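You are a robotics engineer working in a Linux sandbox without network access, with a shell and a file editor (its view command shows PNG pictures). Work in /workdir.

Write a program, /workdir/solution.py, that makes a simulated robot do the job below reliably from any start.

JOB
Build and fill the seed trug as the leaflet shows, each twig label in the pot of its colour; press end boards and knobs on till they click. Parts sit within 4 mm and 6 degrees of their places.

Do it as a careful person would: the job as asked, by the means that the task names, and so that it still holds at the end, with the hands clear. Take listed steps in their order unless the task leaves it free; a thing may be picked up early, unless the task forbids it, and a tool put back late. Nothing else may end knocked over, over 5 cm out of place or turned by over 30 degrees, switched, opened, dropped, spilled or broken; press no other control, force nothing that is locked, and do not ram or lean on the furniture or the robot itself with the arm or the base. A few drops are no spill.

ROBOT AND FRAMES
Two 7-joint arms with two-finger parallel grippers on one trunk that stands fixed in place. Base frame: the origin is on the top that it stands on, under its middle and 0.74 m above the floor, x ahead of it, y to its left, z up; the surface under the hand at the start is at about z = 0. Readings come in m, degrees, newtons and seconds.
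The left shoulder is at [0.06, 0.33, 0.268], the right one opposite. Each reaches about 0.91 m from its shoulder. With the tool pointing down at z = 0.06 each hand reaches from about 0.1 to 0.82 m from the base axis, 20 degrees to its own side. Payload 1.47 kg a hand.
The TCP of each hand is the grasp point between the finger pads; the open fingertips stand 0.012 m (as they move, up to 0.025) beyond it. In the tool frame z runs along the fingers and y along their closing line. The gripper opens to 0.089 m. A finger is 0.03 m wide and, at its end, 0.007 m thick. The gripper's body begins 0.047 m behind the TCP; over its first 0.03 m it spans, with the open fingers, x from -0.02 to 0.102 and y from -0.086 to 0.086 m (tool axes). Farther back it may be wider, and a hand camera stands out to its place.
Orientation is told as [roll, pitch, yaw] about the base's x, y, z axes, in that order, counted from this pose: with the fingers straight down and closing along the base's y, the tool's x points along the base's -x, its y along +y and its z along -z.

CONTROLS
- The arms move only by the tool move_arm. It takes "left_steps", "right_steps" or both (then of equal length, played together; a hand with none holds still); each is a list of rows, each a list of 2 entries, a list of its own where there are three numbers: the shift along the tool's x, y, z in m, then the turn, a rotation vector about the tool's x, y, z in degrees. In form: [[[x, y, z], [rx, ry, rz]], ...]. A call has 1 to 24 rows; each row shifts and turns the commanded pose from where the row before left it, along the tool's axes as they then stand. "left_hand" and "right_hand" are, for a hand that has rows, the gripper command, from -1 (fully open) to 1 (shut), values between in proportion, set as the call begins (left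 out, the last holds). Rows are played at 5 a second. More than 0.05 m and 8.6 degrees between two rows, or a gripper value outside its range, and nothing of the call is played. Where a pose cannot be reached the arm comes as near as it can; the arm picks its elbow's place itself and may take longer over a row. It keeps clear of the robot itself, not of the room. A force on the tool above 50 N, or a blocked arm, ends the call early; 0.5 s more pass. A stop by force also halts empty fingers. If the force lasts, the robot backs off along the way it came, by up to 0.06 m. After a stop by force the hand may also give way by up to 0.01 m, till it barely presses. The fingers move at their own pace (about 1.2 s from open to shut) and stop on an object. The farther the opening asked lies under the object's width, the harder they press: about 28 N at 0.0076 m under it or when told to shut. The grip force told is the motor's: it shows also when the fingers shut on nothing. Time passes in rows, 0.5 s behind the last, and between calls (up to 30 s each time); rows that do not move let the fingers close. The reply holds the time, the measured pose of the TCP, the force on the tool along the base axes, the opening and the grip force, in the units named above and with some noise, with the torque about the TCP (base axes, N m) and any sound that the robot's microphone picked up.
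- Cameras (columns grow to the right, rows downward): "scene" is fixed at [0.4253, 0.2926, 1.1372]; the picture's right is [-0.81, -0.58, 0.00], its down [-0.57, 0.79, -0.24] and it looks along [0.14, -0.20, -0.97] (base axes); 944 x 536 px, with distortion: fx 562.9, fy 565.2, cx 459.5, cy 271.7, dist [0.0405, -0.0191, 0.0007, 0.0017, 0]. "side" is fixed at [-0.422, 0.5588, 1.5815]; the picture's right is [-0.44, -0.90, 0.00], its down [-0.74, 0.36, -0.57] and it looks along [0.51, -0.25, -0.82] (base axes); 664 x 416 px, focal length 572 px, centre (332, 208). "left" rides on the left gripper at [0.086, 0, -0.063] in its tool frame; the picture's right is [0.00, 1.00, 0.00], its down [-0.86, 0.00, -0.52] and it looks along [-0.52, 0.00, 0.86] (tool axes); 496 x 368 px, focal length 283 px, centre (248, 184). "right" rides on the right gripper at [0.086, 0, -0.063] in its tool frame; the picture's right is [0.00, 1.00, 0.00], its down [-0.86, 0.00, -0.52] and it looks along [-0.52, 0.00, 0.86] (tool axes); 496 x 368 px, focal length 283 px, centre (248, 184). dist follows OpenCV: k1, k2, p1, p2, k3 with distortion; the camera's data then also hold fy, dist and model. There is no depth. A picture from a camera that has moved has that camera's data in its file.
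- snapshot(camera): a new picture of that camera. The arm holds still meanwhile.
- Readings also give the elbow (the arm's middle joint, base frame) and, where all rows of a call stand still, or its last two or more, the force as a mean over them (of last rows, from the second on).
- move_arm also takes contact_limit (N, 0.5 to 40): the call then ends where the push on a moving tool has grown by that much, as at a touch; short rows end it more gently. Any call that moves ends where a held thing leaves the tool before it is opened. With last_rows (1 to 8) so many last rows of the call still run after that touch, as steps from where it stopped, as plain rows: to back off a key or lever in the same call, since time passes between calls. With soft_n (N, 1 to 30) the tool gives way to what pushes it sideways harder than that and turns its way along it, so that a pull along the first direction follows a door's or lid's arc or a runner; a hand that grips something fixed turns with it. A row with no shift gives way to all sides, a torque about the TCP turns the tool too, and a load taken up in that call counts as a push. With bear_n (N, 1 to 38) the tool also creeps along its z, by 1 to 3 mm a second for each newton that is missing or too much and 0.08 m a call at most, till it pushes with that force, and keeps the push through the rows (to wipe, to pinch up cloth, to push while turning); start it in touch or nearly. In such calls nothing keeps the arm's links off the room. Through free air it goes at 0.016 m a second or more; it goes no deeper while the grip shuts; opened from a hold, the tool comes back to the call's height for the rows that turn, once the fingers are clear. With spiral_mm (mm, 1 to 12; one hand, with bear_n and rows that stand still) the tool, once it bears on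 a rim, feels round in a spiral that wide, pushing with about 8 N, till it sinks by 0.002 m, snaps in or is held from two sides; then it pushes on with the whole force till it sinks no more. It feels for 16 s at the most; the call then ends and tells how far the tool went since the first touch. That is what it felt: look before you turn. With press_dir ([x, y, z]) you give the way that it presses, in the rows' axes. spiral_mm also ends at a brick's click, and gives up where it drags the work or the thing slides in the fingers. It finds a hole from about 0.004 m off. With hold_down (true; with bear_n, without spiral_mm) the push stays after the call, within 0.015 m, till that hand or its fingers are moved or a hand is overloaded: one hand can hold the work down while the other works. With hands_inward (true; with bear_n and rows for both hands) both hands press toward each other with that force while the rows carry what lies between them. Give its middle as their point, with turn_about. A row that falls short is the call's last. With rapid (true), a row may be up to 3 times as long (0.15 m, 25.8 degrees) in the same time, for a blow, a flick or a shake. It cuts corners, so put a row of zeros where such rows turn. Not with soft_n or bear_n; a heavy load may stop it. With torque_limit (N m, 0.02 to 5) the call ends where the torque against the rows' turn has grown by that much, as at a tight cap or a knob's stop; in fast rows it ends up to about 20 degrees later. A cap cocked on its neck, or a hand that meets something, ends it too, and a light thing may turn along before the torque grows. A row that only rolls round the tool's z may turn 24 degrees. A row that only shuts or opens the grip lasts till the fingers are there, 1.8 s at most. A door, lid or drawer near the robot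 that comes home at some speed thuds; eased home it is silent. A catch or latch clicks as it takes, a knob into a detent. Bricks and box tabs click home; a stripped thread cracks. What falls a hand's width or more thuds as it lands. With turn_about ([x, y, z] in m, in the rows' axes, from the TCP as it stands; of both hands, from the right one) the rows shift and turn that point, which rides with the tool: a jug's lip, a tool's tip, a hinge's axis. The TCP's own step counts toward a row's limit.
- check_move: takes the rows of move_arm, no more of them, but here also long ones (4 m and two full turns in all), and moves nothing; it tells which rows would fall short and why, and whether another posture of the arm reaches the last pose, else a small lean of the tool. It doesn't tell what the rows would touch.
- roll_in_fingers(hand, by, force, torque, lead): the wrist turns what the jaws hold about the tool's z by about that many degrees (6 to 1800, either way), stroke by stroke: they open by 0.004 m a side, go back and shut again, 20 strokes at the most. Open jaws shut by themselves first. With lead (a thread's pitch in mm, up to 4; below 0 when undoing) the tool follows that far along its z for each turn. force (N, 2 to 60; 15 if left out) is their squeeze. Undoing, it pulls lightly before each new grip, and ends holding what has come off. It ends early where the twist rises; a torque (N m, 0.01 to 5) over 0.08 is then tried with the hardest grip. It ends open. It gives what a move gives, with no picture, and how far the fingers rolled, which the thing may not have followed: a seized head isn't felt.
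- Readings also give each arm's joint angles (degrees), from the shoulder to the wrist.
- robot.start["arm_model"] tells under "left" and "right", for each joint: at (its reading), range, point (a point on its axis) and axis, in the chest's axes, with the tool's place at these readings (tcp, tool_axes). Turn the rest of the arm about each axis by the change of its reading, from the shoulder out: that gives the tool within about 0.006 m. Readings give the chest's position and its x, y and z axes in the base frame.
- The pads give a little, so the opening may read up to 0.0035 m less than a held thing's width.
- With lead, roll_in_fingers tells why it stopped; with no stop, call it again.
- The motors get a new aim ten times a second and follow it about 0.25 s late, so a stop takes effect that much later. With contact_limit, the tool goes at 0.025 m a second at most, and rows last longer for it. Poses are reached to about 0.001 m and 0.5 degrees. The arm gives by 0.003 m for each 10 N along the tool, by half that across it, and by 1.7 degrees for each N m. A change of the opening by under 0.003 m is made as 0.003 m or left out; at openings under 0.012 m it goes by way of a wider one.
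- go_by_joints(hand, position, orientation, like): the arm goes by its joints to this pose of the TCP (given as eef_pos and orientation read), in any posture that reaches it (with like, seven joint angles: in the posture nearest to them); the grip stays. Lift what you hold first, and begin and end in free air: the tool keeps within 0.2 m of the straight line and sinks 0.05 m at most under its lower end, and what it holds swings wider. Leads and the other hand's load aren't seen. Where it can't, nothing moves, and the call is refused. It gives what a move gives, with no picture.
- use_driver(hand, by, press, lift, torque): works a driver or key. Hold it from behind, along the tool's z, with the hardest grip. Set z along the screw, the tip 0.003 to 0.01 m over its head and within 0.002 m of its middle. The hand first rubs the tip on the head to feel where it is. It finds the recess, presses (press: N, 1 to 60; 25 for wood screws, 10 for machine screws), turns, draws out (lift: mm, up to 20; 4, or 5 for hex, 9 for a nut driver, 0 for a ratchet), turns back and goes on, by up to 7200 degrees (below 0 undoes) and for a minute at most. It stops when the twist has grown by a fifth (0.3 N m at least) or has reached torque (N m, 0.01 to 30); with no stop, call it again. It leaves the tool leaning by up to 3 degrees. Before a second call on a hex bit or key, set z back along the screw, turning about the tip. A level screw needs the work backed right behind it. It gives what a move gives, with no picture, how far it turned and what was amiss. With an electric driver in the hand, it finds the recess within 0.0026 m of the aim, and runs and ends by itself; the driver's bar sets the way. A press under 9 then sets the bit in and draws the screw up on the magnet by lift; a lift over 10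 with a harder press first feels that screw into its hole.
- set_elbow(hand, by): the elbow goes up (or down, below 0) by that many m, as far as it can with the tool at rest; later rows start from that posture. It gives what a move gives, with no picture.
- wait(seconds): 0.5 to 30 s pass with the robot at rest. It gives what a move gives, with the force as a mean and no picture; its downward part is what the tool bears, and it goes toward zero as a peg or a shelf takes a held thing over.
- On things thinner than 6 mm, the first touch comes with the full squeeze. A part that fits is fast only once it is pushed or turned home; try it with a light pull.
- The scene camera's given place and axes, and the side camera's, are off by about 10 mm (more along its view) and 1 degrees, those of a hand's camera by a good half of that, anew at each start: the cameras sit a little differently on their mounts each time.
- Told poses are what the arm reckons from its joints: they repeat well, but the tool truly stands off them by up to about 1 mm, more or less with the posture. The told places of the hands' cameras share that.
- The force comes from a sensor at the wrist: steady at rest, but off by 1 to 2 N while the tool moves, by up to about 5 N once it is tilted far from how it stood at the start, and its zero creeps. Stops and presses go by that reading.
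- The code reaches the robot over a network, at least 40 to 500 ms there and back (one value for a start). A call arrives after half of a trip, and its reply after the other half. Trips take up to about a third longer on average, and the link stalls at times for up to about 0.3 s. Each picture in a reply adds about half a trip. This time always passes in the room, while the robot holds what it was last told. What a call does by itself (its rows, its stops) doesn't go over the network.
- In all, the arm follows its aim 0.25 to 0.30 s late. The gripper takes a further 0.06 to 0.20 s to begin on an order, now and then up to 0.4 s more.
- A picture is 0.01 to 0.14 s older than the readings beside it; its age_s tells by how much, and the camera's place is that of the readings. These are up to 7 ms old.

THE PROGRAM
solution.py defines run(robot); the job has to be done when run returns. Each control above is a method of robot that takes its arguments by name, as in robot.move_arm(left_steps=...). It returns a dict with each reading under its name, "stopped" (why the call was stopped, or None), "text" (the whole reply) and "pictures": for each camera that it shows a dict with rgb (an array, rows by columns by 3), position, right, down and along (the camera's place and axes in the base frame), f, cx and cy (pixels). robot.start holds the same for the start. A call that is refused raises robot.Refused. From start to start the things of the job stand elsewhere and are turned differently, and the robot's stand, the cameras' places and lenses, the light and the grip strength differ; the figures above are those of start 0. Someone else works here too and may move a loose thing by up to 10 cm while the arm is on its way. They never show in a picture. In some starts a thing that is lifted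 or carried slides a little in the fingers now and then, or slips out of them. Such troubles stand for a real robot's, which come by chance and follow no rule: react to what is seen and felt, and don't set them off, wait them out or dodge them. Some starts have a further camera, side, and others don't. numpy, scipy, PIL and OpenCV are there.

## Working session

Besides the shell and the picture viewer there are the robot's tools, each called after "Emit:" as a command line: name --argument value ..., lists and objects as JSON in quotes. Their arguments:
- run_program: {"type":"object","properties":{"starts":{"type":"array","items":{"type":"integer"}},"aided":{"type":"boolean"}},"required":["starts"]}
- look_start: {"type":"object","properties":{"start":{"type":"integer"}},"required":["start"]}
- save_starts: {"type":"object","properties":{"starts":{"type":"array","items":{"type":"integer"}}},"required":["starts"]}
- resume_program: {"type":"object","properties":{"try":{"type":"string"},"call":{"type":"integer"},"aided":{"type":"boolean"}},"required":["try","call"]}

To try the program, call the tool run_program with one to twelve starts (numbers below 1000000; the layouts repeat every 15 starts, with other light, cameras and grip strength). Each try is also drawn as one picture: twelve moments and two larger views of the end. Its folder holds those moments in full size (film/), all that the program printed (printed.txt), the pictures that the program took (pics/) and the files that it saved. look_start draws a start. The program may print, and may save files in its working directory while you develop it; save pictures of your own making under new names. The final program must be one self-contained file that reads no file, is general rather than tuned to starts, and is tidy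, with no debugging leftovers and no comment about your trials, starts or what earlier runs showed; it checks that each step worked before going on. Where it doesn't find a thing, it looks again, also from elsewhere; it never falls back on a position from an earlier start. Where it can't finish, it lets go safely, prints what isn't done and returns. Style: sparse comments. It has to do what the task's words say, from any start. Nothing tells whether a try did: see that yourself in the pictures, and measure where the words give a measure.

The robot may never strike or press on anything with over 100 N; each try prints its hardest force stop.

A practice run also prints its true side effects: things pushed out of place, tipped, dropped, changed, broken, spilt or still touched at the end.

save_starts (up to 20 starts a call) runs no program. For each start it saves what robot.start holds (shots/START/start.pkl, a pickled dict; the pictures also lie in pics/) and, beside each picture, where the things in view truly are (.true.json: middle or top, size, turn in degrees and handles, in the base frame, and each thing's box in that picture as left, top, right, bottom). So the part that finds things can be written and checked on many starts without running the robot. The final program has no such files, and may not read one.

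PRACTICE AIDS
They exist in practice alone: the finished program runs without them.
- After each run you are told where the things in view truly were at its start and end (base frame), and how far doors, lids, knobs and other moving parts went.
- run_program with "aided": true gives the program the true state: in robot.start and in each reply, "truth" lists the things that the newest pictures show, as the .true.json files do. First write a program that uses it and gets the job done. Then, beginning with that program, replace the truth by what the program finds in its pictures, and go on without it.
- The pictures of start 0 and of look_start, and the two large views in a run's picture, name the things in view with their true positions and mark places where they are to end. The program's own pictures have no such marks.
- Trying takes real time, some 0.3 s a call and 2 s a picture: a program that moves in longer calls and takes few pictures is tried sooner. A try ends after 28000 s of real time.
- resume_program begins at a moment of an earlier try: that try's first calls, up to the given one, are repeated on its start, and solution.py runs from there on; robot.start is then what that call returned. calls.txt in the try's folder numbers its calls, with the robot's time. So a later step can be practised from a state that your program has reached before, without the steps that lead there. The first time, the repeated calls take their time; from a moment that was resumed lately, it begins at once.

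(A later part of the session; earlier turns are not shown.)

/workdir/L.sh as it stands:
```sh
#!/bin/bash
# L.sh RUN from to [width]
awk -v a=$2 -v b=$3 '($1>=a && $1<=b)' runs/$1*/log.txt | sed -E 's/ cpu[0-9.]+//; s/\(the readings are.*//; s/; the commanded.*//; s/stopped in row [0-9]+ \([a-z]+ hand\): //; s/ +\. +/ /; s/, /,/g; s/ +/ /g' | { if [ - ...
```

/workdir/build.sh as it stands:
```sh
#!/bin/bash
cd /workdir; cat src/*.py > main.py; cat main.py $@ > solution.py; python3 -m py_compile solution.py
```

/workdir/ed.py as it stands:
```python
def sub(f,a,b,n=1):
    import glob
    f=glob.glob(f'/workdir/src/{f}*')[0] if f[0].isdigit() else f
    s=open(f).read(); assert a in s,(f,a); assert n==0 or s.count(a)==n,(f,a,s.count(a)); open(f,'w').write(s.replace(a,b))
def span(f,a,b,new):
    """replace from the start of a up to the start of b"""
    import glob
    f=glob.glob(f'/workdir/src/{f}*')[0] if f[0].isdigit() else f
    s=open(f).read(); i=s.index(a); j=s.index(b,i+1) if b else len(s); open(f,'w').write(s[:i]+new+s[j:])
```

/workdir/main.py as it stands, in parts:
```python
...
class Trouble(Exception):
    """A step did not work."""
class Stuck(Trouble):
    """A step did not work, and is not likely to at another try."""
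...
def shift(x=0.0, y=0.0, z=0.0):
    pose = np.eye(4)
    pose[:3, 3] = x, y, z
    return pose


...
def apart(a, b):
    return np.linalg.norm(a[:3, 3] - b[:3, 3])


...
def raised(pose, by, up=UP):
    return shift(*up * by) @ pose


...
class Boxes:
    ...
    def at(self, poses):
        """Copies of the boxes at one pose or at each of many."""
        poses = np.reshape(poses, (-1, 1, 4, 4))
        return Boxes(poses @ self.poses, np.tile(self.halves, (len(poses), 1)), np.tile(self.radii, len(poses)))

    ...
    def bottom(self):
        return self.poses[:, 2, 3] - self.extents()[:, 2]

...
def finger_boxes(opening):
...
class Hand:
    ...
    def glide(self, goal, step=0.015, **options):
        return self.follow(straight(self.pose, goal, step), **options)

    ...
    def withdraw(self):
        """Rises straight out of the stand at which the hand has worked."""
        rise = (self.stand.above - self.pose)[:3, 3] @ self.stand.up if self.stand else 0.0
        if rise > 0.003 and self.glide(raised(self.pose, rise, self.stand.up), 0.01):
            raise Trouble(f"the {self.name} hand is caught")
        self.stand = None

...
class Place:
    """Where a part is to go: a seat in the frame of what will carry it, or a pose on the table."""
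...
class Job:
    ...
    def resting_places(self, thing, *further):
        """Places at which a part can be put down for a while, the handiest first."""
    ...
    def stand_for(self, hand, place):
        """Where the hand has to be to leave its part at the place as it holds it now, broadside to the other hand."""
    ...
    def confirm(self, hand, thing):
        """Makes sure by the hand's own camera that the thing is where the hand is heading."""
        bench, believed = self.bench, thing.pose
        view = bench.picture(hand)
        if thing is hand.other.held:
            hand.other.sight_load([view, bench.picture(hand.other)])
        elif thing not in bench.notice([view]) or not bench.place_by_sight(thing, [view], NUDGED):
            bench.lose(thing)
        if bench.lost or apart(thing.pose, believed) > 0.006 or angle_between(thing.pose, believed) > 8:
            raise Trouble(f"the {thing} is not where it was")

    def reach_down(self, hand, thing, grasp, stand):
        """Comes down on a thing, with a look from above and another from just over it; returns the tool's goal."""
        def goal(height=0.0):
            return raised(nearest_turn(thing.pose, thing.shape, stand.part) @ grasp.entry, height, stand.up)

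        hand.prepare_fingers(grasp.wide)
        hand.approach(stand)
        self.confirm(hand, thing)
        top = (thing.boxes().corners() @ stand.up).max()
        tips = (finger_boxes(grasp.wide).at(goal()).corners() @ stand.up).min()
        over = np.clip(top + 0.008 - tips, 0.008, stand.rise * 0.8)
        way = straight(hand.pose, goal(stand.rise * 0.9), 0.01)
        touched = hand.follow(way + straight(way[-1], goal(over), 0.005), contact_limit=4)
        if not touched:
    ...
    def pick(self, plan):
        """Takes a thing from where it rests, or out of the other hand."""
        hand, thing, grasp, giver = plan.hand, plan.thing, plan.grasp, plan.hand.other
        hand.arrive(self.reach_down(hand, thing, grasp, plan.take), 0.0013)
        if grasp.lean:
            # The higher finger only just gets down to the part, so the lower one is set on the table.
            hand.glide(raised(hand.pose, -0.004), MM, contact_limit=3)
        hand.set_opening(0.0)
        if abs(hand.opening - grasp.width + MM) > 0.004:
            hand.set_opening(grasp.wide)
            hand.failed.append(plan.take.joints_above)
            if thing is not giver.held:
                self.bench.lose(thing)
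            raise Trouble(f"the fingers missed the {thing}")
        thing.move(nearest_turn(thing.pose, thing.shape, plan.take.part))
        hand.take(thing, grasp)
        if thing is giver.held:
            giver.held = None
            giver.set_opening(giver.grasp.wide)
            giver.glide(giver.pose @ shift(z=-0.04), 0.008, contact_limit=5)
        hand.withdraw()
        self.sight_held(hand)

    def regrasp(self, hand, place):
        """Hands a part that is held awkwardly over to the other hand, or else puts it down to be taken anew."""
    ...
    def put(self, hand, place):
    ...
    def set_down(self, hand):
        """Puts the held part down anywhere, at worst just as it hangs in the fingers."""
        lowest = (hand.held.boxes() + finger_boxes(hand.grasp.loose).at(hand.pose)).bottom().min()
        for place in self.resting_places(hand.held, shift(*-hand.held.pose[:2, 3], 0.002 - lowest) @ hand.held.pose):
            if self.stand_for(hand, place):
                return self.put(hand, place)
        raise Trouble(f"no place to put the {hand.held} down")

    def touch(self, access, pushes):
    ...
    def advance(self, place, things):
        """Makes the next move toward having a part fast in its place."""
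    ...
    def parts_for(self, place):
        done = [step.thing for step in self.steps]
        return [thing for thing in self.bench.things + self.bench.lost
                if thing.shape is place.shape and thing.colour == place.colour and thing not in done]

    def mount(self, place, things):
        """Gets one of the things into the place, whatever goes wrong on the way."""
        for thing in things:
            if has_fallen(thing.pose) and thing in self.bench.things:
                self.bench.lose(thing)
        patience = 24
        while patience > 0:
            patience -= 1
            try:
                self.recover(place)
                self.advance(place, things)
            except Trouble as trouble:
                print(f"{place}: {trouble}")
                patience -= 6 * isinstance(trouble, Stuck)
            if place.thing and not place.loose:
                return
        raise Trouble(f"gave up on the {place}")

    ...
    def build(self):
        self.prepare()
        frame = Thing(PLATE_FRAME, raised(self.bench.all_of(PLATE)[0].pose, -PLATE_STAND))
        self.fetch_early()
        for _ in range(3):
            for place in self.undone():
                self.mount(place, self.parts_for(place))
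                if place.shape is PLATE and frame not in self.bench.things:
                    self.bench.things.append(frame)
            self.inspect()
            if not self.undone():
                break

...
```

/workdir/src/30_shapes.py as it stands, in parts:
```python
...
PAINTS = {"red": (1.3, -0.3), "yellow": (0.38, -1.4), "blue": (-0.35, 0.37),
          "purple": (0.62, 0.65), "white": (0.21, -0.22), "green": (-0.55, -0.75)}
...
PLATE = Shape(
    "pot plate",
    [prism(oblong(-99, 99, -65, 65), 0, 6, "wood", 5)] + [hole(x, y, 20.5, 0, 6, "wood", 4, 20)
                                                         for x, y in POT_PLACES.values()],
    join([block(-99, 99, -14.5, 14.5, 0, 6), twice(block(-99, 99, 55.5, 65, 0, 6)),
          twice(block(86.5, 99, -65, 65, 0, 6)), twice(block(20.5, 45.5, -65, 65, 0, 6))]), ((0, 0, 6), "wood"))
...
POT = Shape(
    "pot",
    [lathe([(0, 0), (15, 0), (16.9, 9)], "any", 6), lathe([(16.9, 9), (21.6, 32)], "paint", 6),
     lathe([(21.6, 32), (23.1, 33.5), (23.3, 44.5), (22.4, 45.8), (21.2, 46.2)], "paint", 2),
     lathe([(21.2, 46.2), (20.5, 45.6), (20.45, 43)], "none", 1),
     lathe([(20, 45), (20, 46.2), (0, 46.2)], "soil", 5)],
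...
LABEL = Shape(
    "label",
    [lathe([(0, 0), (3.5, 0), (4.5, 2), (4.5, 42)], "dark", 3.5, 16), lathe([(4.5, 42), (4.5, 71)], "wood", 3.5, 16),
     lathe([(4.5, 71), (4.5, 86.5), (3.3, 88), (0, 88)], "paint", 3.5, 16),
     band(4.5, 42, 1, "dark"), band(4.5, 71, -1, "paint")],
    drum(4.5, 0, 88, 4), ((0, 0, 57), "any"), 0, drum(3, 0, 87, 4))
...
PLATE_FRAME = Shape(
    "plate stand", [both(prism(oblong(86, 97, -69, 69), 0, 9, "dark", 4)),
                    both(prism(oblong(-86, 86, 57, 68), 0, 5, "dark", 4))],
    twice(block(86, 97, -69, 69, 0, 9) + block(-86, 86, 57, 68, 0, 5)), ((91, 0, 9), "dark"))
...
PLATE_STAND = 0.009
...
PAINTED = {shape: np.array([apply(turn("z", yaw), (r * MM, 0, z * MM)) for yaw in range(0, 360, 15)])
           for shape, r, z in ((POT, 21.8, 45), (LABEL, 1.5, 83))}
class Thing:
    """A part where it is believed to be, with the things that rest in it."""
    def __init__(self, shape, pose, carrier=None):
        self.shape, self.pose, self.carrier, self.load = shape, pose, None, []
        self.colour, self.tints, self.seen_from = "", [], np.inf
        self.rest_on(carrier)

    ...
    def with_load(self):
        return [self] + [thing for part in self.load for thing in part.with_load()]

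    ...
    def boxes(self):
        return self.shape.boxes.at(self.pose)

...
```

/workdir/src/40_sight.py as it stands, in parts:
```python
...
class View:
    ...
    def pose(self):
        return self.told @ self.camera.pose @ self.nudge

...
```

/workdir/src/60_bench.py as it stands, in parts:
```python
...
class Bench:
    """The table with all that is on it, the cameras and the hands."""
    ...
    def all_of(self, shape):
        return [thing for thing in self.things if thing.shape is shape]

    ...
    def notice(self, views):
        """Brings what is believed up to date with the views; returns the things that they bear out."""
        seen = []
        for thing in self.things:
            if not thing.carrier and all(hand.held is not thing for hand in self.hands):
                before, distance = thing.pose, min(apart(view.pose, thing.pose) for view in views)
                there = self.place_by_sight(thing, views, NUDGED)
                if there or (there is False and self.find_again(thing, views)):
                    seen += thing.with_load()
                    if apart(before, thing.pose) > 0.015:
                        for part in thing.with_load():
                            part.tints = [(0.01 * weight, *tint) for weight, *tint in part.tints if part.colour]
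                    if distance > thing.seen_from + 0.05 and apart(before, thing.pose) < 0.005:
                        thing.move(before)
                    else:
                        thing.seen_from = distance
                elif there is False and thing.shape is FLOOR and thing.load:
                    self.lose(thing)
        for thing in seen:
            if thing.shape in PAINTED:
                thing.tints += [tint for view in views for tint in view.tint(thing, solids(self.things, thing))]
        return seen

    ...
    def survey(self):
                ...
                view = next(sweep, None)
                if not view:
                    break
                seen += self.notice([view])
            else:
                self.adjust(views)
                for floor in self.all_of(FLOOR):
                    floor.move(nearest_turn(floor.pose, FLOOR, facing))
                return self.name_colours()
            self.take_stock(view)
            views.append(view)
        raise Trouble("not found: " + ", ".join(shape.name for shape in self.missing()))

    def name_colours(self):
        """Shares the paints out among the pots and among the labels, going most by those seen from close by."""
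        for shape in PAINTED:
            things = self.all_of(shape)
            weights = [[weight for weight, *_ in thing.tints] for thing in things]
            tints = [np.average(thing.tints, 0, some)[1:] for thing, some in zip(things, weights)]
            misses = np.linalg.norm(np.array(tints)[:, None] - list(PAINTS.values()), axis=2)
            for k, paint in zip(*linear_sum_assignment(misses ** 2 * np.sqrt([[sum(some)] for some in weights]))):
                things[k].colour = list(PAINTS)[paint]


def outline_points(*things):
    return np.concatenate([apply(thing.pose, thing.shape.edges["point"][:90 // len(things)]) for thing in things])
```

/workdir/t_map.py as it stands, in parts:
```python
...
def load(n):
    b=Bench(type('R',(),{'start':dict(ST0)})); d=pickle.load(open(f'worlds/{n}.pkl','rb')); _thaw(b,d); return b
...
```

```bash
cd /workdir && python3 - <<'E'
from ed import sub,span
sub('60','''                    if apart(before, thing.pose) > 0.015:
                        for part in thing.with_load():
                            part.tints = [(0.01 * weight, *tint) for weight, *tint in part.tints if part.colour]
''','''                    for part in thing.with_load():
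                        if not part.colour and apart(before, thing.pose) > 0.015:
                            part.tints = []
''')
span('60','''    def name_colours(self):''','''def outline_points''','''
def name_colours(things):
    """Shares their paints out among like things, going most by those that were seen from close by."""
    paints = [thing.colour for thing in things if thing.colour] or list(PAINTS)
    weights = [[weight for weight, *_ in thing.tints] for thing in things]
    tints = [np.average(thing.tints, 0, some)[1:] for thing, some in zip(things, weights)]
    misses = np.linalg.norm(np.array(tints)[:, None] - [PAINTS[paint] for paint in paints], axis=2)
    for k, paint in zip(*linear_sum_assignment(misses ** 2 * np.sqrt([[sum(some)] for some in weights]))):
        things[k].colour = paints[paint]


''')
sub('60','''                return self.name_colours()
''','''                name_colours(self.all_of(POT))
                return name_colours(self.all_of(LABEL))
''')
sub('80','''            raise Trouble(f"the {thing} is not where it was")

    def reach_down''','''            raise Trouble(f"the {thing} is not where it was")
        if thing.shape in PAINTED:
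            self.confirm_colour(thing)

    def confirm_colour(self, thing):
        """Names the colours of the waiting pots or labels anew, now that one of them was seen from close by."""
        colour, done = thing.colour, [step.thing for step in self.steps]
        name_colours([other for other in self.bench.all_of(thing.shape) if other not in done])
        for place, pot in itertools.product(self.steps, self.bench.all_of(POT)):
            if place.shape is LABEL and place.colour == pot.colour:
                place.carrier = pot
        if thing.colour != colour:
            raise Trouble(f"the {thing} was taken for {colour}")

    def reach_down''')
sub('80','''    def mount(self, place, things):
        """Gets one of the things into the place, whatever goes wrong on the way."""
        for thing in things:
''','''    def mount(self, place, chosen=()):
        """Gets the chosen part, or any that belongs there, into the place, whatever goes wrong on the way."""
        for thing in chosen or self.parts_for(place):
''')
sub('80','self.advance(place, things)','self.advance(place, chosen or self.parts_for(place))')
sub('80','self.mount(place, self.parts_for(place))','self.mount(place)')
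# origin
sub('30','''        self.colour, self.tints, self.seen_from = "", [], np.inf
''','''        self.colour, self.tints, self.seen_from, self.origin = "", [], np.inf, pose
''')
sub('80','''            giver.glide(giver.pose @ shift(z=-0.04), 0.008, contact_limit=5)
        hand.withdraw()
''','''            giver.glide(giver.pose @ shift(z=-0.04), 0.008, contact_limit=5)
        else:
            thing.origin = thing.pose
        hand.withdraw()
''')
E
grep -n "mount(" dev/*.py | cut -c1-200; sed -n '/^def name_colours/,$p' src/60_bench.py | head -3; sed -n 405,416p src/60_bench.py; Q=1 ./L.sh 046_start141 150 200 230 | head -50
```

```text
def name_colours(things):
    """Shares their paints out among like things, going most by those that were seen from close by."""
    paints = [thing.colour for thing in things if thing.colour] or list(PAINTS)
        raise Trouble("not found: " + ", ".join(shape.name for shape in self.missing()))


def name_colours(things):
    """Shares their paints out among like things, going most by those that were seen from close by."""
    paints = [thing.colour for thing in things if thing.colour] or list(PAINTS)
    weights = [[weight for weight, *_ in thing.tints] for thing in things]
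    tints = [np.average(thing.tints, 0, some)[1:] for thing, some in zip(things, weights)]
    misses = np.linalg.norm(np.array(tints)[:, None] - [PAINTS[paint] for paint in paints], axis=2)
    for k, paint in zip(*linear_sum_assignment(misses ** 2 * np.sqrt([[sum(some)] for some in weights]))):
        things[k].colour = paints[paint]

150 move r 15 conta=4 t289 [762.1,-27.8,47.0] F [0.1,-0.2,-0.3] w62.8 q [25,64,-2,52,-3,50,17] 
151 PIC right
152 move r 11 conta=3 t292 [762.9,-28.3,28.7] F [0.2,0.0,0.0] w62.8 q [25,67,-2,50,-3,49,18] 
153 move r 1 right=1 t293 [763.0,-28.2,28.4] F [0.6,-0.1,-0.2] w28.5 q [25,67,-2,50,-3,49,18] 
154 move r 11 t296 [762.6,-28.6,98.1] F [0.2,-0.1,-1.3] w28.5 q [25,61,-2,49,-3,55,17] 
155 PIC right
155 HELD pot plate slide [-0.3 -0.1 0.6 | -0.1 0.2 -0.0] sup [[0.94,100.0]]
156 go_b l 0 t300 [224.6,698.4,276.9] F [0.4,-0.2,-0.3] w16.8 q [-61,-6,-4,114,0,82,0] miss5 
157 go_b r 0 t302 [735.8,-41.1,257.1] F [0.2,-0.2,-0.9] w28.5 q [25,48,-2,46,-3,72,16] miss0 
158 go_b r 0 t304 [483.0,122.6,212.0] F [0.3,-0.2,-1.0] w28.5 q [50,22,0,94,-12,54,49] miss1 
159 move l 1 left_=-1 t307 [224.6,698.3,276.7] F [0.4,-0.1,-0.4] w88.9 q [-61,-6,-4,114,0,82,0] 
160 go_b l 0 t310 [488.8,283.4,227.7] F [1.4,0.6,1.1] w88.9 q [-33,1,17,124,47,77,54] miss17 
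161 PIC left
162 PIC right
162 find_again knob False (529.8 -21.0 -0.1 y-2.0 l0.0)
162 HELD pot plate slide [0.2 0.4 0.0 | 0.5 -0.0 0.1] sup [[0.72,112.0],[0.97,99.0]] carrier [0.2 0.1 0.0 | -0.0 -0.0 -0.1] [[0.82,192.0],[0.79,112.0]]
163 move r 12 conta=6 t314 [482.5,124.0,177.4] F [-0.1,-0.4,-1.1] w28.5 q [51,24,-1,98,-13,48,50] 
164 PIC left
165 PIC right
165 HELD pot plate slide [0.6 0.2 0.5 | 0.6 -0.1 -0.0] sup [[0.88,137.0],[1.0,99.0]] carrier [-0.1 0.3 0.0 | 0.0 -0.0 0.0] [[0.81,191.0],[0.79,92.0]]
166 move r 5 conta=6 t316 [481.3,123.0,176.8] F [0.0,-0.2,-1.0] w28.5 q [51,24,-1,98,-14,48,51] 
167 move r 15 conta=5 t320 [480.5,124.0,126.7] F [0.4,0.0,-0.8] w28.5 q [51,27,-1,101,-15,41,53] 
168 move r 15 conta=5 t324 [482.3,122.6,79.5] F [0.0,0.1,0.8] w28.5 q [51,32,-2,102,-17,36,55] 
169 PIC left
170 PIC right
170 HELD pot plate slide [2.7 0.2 -0.7 | -0.2 -7.2 0.1] sup [[0.98,171.0],[0.97,99.0]] carrier [-0.1 0.0 0.1 | -0.0 0.0 -0.2] [[0.91,128.0],[0.4,43.0]]
171 move r 17 t329 [482.8,122.6,211.5] F [0.2,0.0,-0.9] w28.5 q [50,22,0,94,-13,54,50] 
172 go_b l 0 t332 [225.1,698.5,275.9] F [0.2,-0.1,-0.3] w88.9 q [-63,-6,-3,114,0,82,0] miss3 
173 PIC scene
174 PIC scene
175 PIC scene
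176 PIC scene
177 PIC scene
178 PIC scene
179 PIC scene
180 PIC scene
181 PIC scene
182 PIC scene
183 PIC scene
184 PIC scene
185 PIC scene
186 PIC scene
187 PIC scene
188 PIC scene
189 PIC scene
190 PIC scene
191 PIC scene
192 PIC scene
193 PIC scene
194 PIC scene
```

```bash
cd /workdir && python3 - <<'E'
from ed import sub,span
sub('80','''        """Puts the held part down anywhere, at worst just as it hangs in the fingers."""
        lowest = (hand.held.boxes() + finger_boxes(hand.grasp.loose).at(hand.pose)).bottom().min()
        for place in self.resting_places(hand.held, shift(*-hand.held.pose[:2, 3], 0.002 - lowest) @ hand.held.pose):
            if self.stand_for(hand, place):
                return self.put(hand, place)
        raise Trouble(f"no place to put the {hand.held} down")
''','''        """Puts the held part down anywhere: at worst just as it hangs in the fingers, or back where it came from."""
        thing = hand.held
        lowest = (thing.boxes() + finger_boxes(hand.grasp.loose).at(hand.pose)).bottom().min()
        anywhere = self.resting_places(thing, shift(*-thing.pose[:2, 3], 0.002 - lowest) @ thing.pose)
        back = [Place(thing.shape, None, raised(thing.origin, height)) for height in (0, 0.004, 0.008, 0.014)]
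        for place in itertools.chain(back if thing.shape is PLATE else [], anywhere, back):
            if self.stand_for(hand, place):
                return self.put(hand, place)
        raise Stuck(f"no place to put the {thing} down")
''')
E
cat mkresume.py; head -c 600 dev/resume.py | head -3 | cut -c1-100; sed -n 1,60p mkresume.py | wc -l
```

```text
"""mkresume.py RUN logcall(a picture) -> dev/resume.py ; prints the call for resume_program"""
import sys,glob,pickle,base64,zlib,re
d=glob.glob(f'/workdir/runs/{sys.argv[1]}*')[0]; c=int(sys.argv[2]); snaps,_=pickle.load(open(d+'/snaps.pkl','rb'))
c=max(k for k in snaps if k<=c); F=snaps[c][1]; ST0=pickle.load(open('/workdir/shots/0/start.pkl','rb'))
if len(sys.argv)>3:
    have=[(t[0],t[2]) for t in F['things']]; F['lost']=[]
    for t in snaps[int(sys.argv[3])][1]['things']:
        if (t[0],t[2]) in have: have.remove((t[0],t[2]))
        else: F['lost'].append(len(F['things'])); F['things'].append((*t[:3],-1,t[4])); print('lost',t[0],t[2])
F['state']['arm_model']=ST0['arm_model']
ref=sum(1 for l in open(d+'/log.txt') if 'REFUSED' in l and int(l.split()[0])<=c)
open('/workdir/dev/resume.py','w').write('''
import base64 as _b64, zlib as _zl
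_F=_pickle.loads(_zl.decompress(_b64.b64decode(%r)))
_B0=Bench.__init__
def _B1(s,r):
    r.start=dict(_F['state']); _B0(s,r); _thaw(s,_F); s.survey=lambda:None
    for h in s.hands: h.way_out=None
Bench.__init__=_B1
_prep=_Job.prepare
def _prep2(s):
    _prep(s)
    for st in s.steps:
        t=[t for t in s.bench.all_of(st.shape) if st.fits(t) and t.colour==st.colour and t.carrier]
        if t: st.thing,st.loose=t[0],False
    s.fetch_early=lambda:None
    for t in [s.bench.things[k] for k in _F.get('lost',[])]: s.bench.lose(t)
_Job.prepare=_prep2
'''%base64.b64encode(zlib.compress(pickle.dumps(F))).decode())
L=[l for l in open(d+'/log.txt') if l.split() and l.split()[0].isdigit()]; allref=sum('REFUSED' in l for l in L)
off=len(open(d+'/calls.txt').read().strip().split('\n'))-(int(L[-1].split()[0])-allref)
print(d.split('/')[-1],'call',c-ref+off,'log',c,'off',off)

import base64 as _b64, zlib as _zl
_F=_pickle.loads(_zl.decompress(_b64.b64decode('eJzNnXlcjN37+IcWlVCECA2hSBlKknIP0aSFQumh0jZt2rQosqQ9
32
```

```bash
cd /workdir && python3 mkresume.py 046_start141 173 && python3 - <<'E'
import pickle
S,_=pickle.load(open('/workdir/runs/046_start141/snaps.pkl','rb'))
p=[t[1] for t in S[151][1]['things'] if t[0]=='pot plate'][0]
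open('/workdir/dev/resume.py','a').write('''
_prep3=_Job.prepare
def _prep4(s):
    _prep3(s); s.bench.all_of(PLATE)[0].origin=np.array(%r)
_Job.prepare=_prep4
'''%p.tolist())
E
grep -n "_prep\b" -B2 -A3 dev/00_log.py | head; grep -n "def prepare" -A8 src/80_job.py; ./build.sh dev/00_log.py dev/exp.py dev/resume.py; cat dev/exp.py | head
```

```text
046_start141 call 173 log 173 off 0
51:    def prepare(self):
52-        bench = self.bench
53-        for hand in bench.hands:
54-            hand.glide(raised(hand.pose, max(0.4 - hand.pose[2, 3], 0.01)), 0.03)
55-            hand.repose(hand.aloft)
56-            hand.repose(hand.parked)
57-        for _ in range(3):
58-            try:
59-                bench.survey()
_run=run; _Job=Job; _J=[]
def Job(r):
    _J.append(_Job(r)); return _J[0]
_wrap(_Job,'prepare',lambda s,r:_pickle.dump(_freeze(s.bench),open('world.pkl','wb')))
_wrap(_Job,'inspect',lambda s,r:'done')
_wrap(Bench,'right_way_round',lambda s,r,f,v:'%s grain %.3f'%(pz(r),np.concatenate([x.grain(r,solids(s.things,f)) for x in v]).mean()))
_build=_Job.build
def _build2(s):
    try: _build(s)
    except Trouble: raise
```

```bash
cd /workdir && cat >> dev/resume.py <<'E'
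_T1=Thing.__init__
def _T2(s,shape,pose,carrier=None):
    if shape is PLATE_FRAME and _J and _J[0].steps: pose=raised(_J[0].bench.all_of(PLATE)[0].origin,-PLATE_STAND)
    _T1(s,shape,pose,carrier)
Thing.__init__=_T2
_ls=leaflet_steps
leaflet_steps=lambda *a:_ls(*a)[:6]
E
./build.sh dev/00_log.py dev/exp.py dev/resume.py
```

```text
(no output)
```

Emit:
resume_program --try "046_start141" --call 173 --aided true

```text
start 141: the program crashed; ended at 354 s after 12 calls; force stops 0; side effects: tg plate is still touched; picture: runs/047_start141/film.png
truly, at the start (base frame, m): trug floor middle [0.488, 0.125, 0.016], turned -172.0 degrees; side slat middle [0.222, -0.049, 0.029], turned 178.0 degrees; side slat middle [0.22, -0.101, 0.029], turned 178.0 degrees; pot plate middle [0.769, -0.028, 0.012], turned -171.0 degrees; red thumb pot middle [0.844, 0.216, 0.023], turned 81.0 degrees; red twig label middle [0.214, 0.032, 0.049], turned -178.0 degrees; yellow thumb pot middle [0.196, 0.23, 0.023], turned -122.0 degrees; yellow twig label middle [0.094, 0.028, 0.049], turned -178.0 degrees; blue thumb pot middle [0.21, -0.207, 0.023], turned 44.0 degrees; blue twig label middle [0.294, 0.035, 0.049], turned -178.0 degrees; purple thumb pot middle [0.287, 0.208, 0.023], turned -121.0 degrees; purple twig label middle [0.134, 0.029, 0.049], turned -178.0 degrees; white thumb pot middle [0.663, 0.276, 0.023], turned -62.0 degrees; white twig label middle [0.174, 0.031, 0.049], turned -178.0 degrees; green thumb pot middle [0.748, 0.139, 0.023], turned -115.0 degrees; green twig label middle [0.254, 0.034, 0.049], turned -178.0 degrees
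truly, at the end (base frame, m): trug floor middle [0.488, 0.124, 0.016], turned -172.0 degrees; side slat middle [0.48, 0.194, 0.033], turned -173.0 degrees; side slat middle [0.498, 0.055, 0.033], turned -172.0 degrees; pot plate middle [0.223, -0.697, 0.26], turned 114.0 degrees; red thumb pot middle [0.844, 0.216, 0.023], turned 81.0 degrees; red twig label middle [0.214, 0.032, 0.049], turned -178.0 degrees; yellow thumb pot middle [0.196, 0.23, 0.023], turned -122.0 degrees; yellow twig label middle [0.094, 0.028, 0.049], turned -178.0 degrees; blue thumb pot middle [0.21, -0.207, 0.023], turned 44.0 degrees; blue twig label middle [0.294, 0.035, 0.049], turned -178.0 degrees; purple thumb pot middle [0.287, 0.208, 0.023], turned -121.0 degrees; purple twig label middle [0.134, 0.029, 0.049], turned -178.0 degrees; white thumb pot middle [0.663, 0.276, 0.023], turned -62.0 degrees; white twig label middle [0.174, 0.031, 0.049], turned -178.0 degrees; green thumb pot middle [0.748, 0.139, 0.023], turned -115.0 degrees; green twig label middle [0.254, 0.034, 0.049], turned -178.0 degrees
, (0.3, 0.38, 0.48), heights)
          ~~~~~~~~~~~~^^^^^^^^^^^^^^^^^^^^^^^^^^^^^^^^^^^^
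  File "solution.py", line 1566, in look_at
    return self.picture(hand)
           ~~~~~~~~~~~~^^^^^^
  File "solution.py", line 2700, in _picture
    _SNAPS[Spy.calls]=(v.name,_freeze(self)); log('PIC',v.name); return v
                              ~~~~~~~^^^^^^
  File "solution.py", line 2682, in _freeze
    held={h.name:(bench.things.index(h.held),h.grip,h.held_width) for h in bench.hands if h.held},grasps={h.name:dict(vars(h.grasp)) for h in bench.hands if h.held},berth=bench.berth,
                  ~~~~~~~~~~~~~~~~~~^^^^^^^^
ValueError: <<run_path>.Thing object at 0x7fcaede13890> is not in list

Stopped: <<run_path>.Thing object at 0x7fcaede13890> is not in list.
~~~~~~^^^^^^^^^^^^^^^^^^^^^^^^^^^^^^^^^^^^^^^^^^^^^^^^^^^^^^
  File "solution.py", line 2132, in resting_places
    spots, bare = bench.picture().bare_table()
                  ~~~~~~~~~~~~~^^
  File "solution.py", line 2700, in _picture
    _SNAPS[Spy.calls]=(v.name,_freeze(self)); log('PIC',v.name); return v
                              ~~~~~~~^^^^^^
  File "solution.py", line 2682, in _freeze
    held={h.name:(bench.things.index(h.held),h.grip,h.held_width) for h in bench.hands if h.held},grasps={h.name:dict(vars(h.grasp)) for h in bench.hands if h.held},berth=bench.berth,
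                  ~~~~~~~~~~~~~~~~~~^^^^^^^^
ValueError: <<run_path>.Thing object at 0x7fcaede13890> is not in list

Traceback (most recent call last):
  File "solution.py", line 2757, in run
    dump(_J[0].bench)
    ~~~~^^^^^^^^^^^^^
  File "solution.py", line 2715, in dump
    flush(); _pickle.dump(_TRUTH,open('truth.pkl','wb')); _pickle.dump((_SNAPS,_freeze(bench)),open('snaps.pkl','wb'))
                                                                               ~~~~~~~^^^^^^^
  File "solution.py", line 2682, in _freeze
    held={h.name:(bench.things.index(h.held),h.grip,h.held_width) for h in bench.hands if h.held},grasps={h.name:dict(vars(h.grasp)) for h in bench.hands if h.held},berth=bench.berth,
                  ~~~~~~~~~~~~~~~~~~^^^^^^^^
ValueError: <<run_path>.Thing object at 0x7fcaede13890> is not in list
```

```bash
cd /workdir && tail -5 runs/047_start141/log.txt 2>/dev/null | cut -c1-200; grep -n "^def has_fallen" -A4 src/*.py; cat >> dev/resume.py <<'E'
_lose=Bench.lose
Bench.lose=lambda s,t: None if any(h.held is t for h in s.hands) else _lose(s,t)
E
./build.sh dev/00_log.py dev/exp.py dev/resume.py
```

```text
  6 FITS slat True [-0.0 0.0 -0.0 | -0.0 -0.0 -0.0]
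  7   . go_b l 0  t347 [512.7, 282.1, 223.5] F [0.8, -0.3, -0.2] w88.9 q [-29, 2, 22, 118, 28, 70, -58] miss22 
  8   . go_b l 0  t349 [248.4, -151.4, 185.7] F [1.9, -0.9, -0.4] w88.9 q [48, 10, 4, 121, 58, 58, -119] miss2 
 10   . go_b l 0  t352 [513.2, 282.8, 223.6] F [1.0, 0.1, 0.0] w88.9 q [-2, 2, -5, 118, 29, 70, -60] miss7 
 11   . go_b l 0  t354 [223.4, 698.5, 277.0] F [-0.1, 0.0, 0.0] w88.9 q [-61, -6, -4, 114, 0, 82, 0] miss5 
src/10_geometry.py:77:def has_fallen(pose):
src/10_geometry.py-78-    return bool(lean_of(pose) > 15)
src/10_geometry.py-79-
src/10_geometry.py-80-
src/10_geometry.py-81-def apart(a, b):
```

Emit:
resume_program --try "046_start141" --call 173 --aided true

```text
start 141: the program ran to its end; ended at 505 s after 95 calls; force stops 0; side effects: none; picture: runs/048_start141/film.png
truly, at the start (base frame, m): trug floor middle [0.488, 0.125, 0.016], turned -172.0 degrees; side slat middle [0.222, -0.049, 0.029], turned 178.0 degrees; side slat middle [0.22, -0.101, 0.029], turned 178.0 degrees; pot plate middle [0.769, -0.028, 0.012], turned -171.0 degrees; red thumb pot middle [0.844, 0.216, 0.023], turned 81.0 degrees; red twig label middle [0.214, 0.032, 0.049], turned -178.0 degrees; yellow thumb pot middle [0.196, 0.23, 0.023], turned -122.0 degrees; yellow twig label middle [0.094, 0.028, 0.049], turned -178.0 degrees; blue thumb pot middle [0.21, -0.207, 0.023], turned 44.0 degrees; blue twig label middle [0.294, 0.035, 0.049], turned -178.0 degrees; purple thumb pot middle [0.287, 0.208, 0.023], turned -121.0 degrees; purple twig label middle [0.134, 0.029, 0.049], turned -178.0 degrees; white thumb pot middle [0.663, 0.276, 0.023], turned -62.0 degrees; white twig label middle [0.174, 0.031, 0.049],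 turned -178.0 degrees; green thumb pot middle [0.748, 0.139, 0.023], turned -115.0 degrees; green twig label middle [0.254, 0.034, 0.049], turned -178.0 degrees
truly, at the end (base frame, m): trug floor middle [0.488, 0.124, 0.016], turned -172.0 degrees; side slat middle [0.48, 0.194, 0.033], turned -173.0 degrees; side slat middle [0.498, 0.055, 0.033], turned -172.0 degrees; pot plate middle [0.489, 0.125, 0.035], turned -173.0 degrees; red thumb pot middle [0.559, 0.098, 0.037], turned 66.0 degrees; red twig label middle [0.214, 0.032, 0.049], turned -178.0 degrees; yellow thumb pot middle [0.196, 0.23, 0.023], turned -122.0 degrees; yellow twig label middle [0.094, 0.028, 0.049], turned -178.0 degrees; blue thumb pot middle [0.21, -0.207, 0.023], turned 44.0 degrees; blue twig label middle [0.294, 0.035, 0.049], turned -178.0 degrees; purple thumb pot middle [0.287, 0.208, 0.023], turned -121.0 degrees; purple twig label middle [0.134, 0.029, 0.049], turned -178.0 degrees; white thumb pot middle [0.663, 0.276, 0.023], turned -62.0 degrees; white twig label middle [0.174, 0.031, 0.049], turned -178.0 degrees; green thumb pot middle [0.748, 0.139, 0.023], turned -115.0 degrees; green twig label middle [0.254, 0.034, 0.049], turned -178.0 degrees
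pot plate: the pot plate cannot be put in as it is held
pot plate: the pot plate does not sit right
The trug is built and filled.
TRUE board x0, slat x2 1.9/0, plate x1 1.4/0, b pot x1 0.9/0, label x0, andle x0, knob x0
real 89 s cpu 16 s
```

```bash
cd /workdir && cp -r src src_old9 && ./build.sh dev/00_log.py dev/exp.py && python3 -m pyflakes main.py; awk 'length>120' main.py | head
```

```text
python3.13: No module named pyflakes
```

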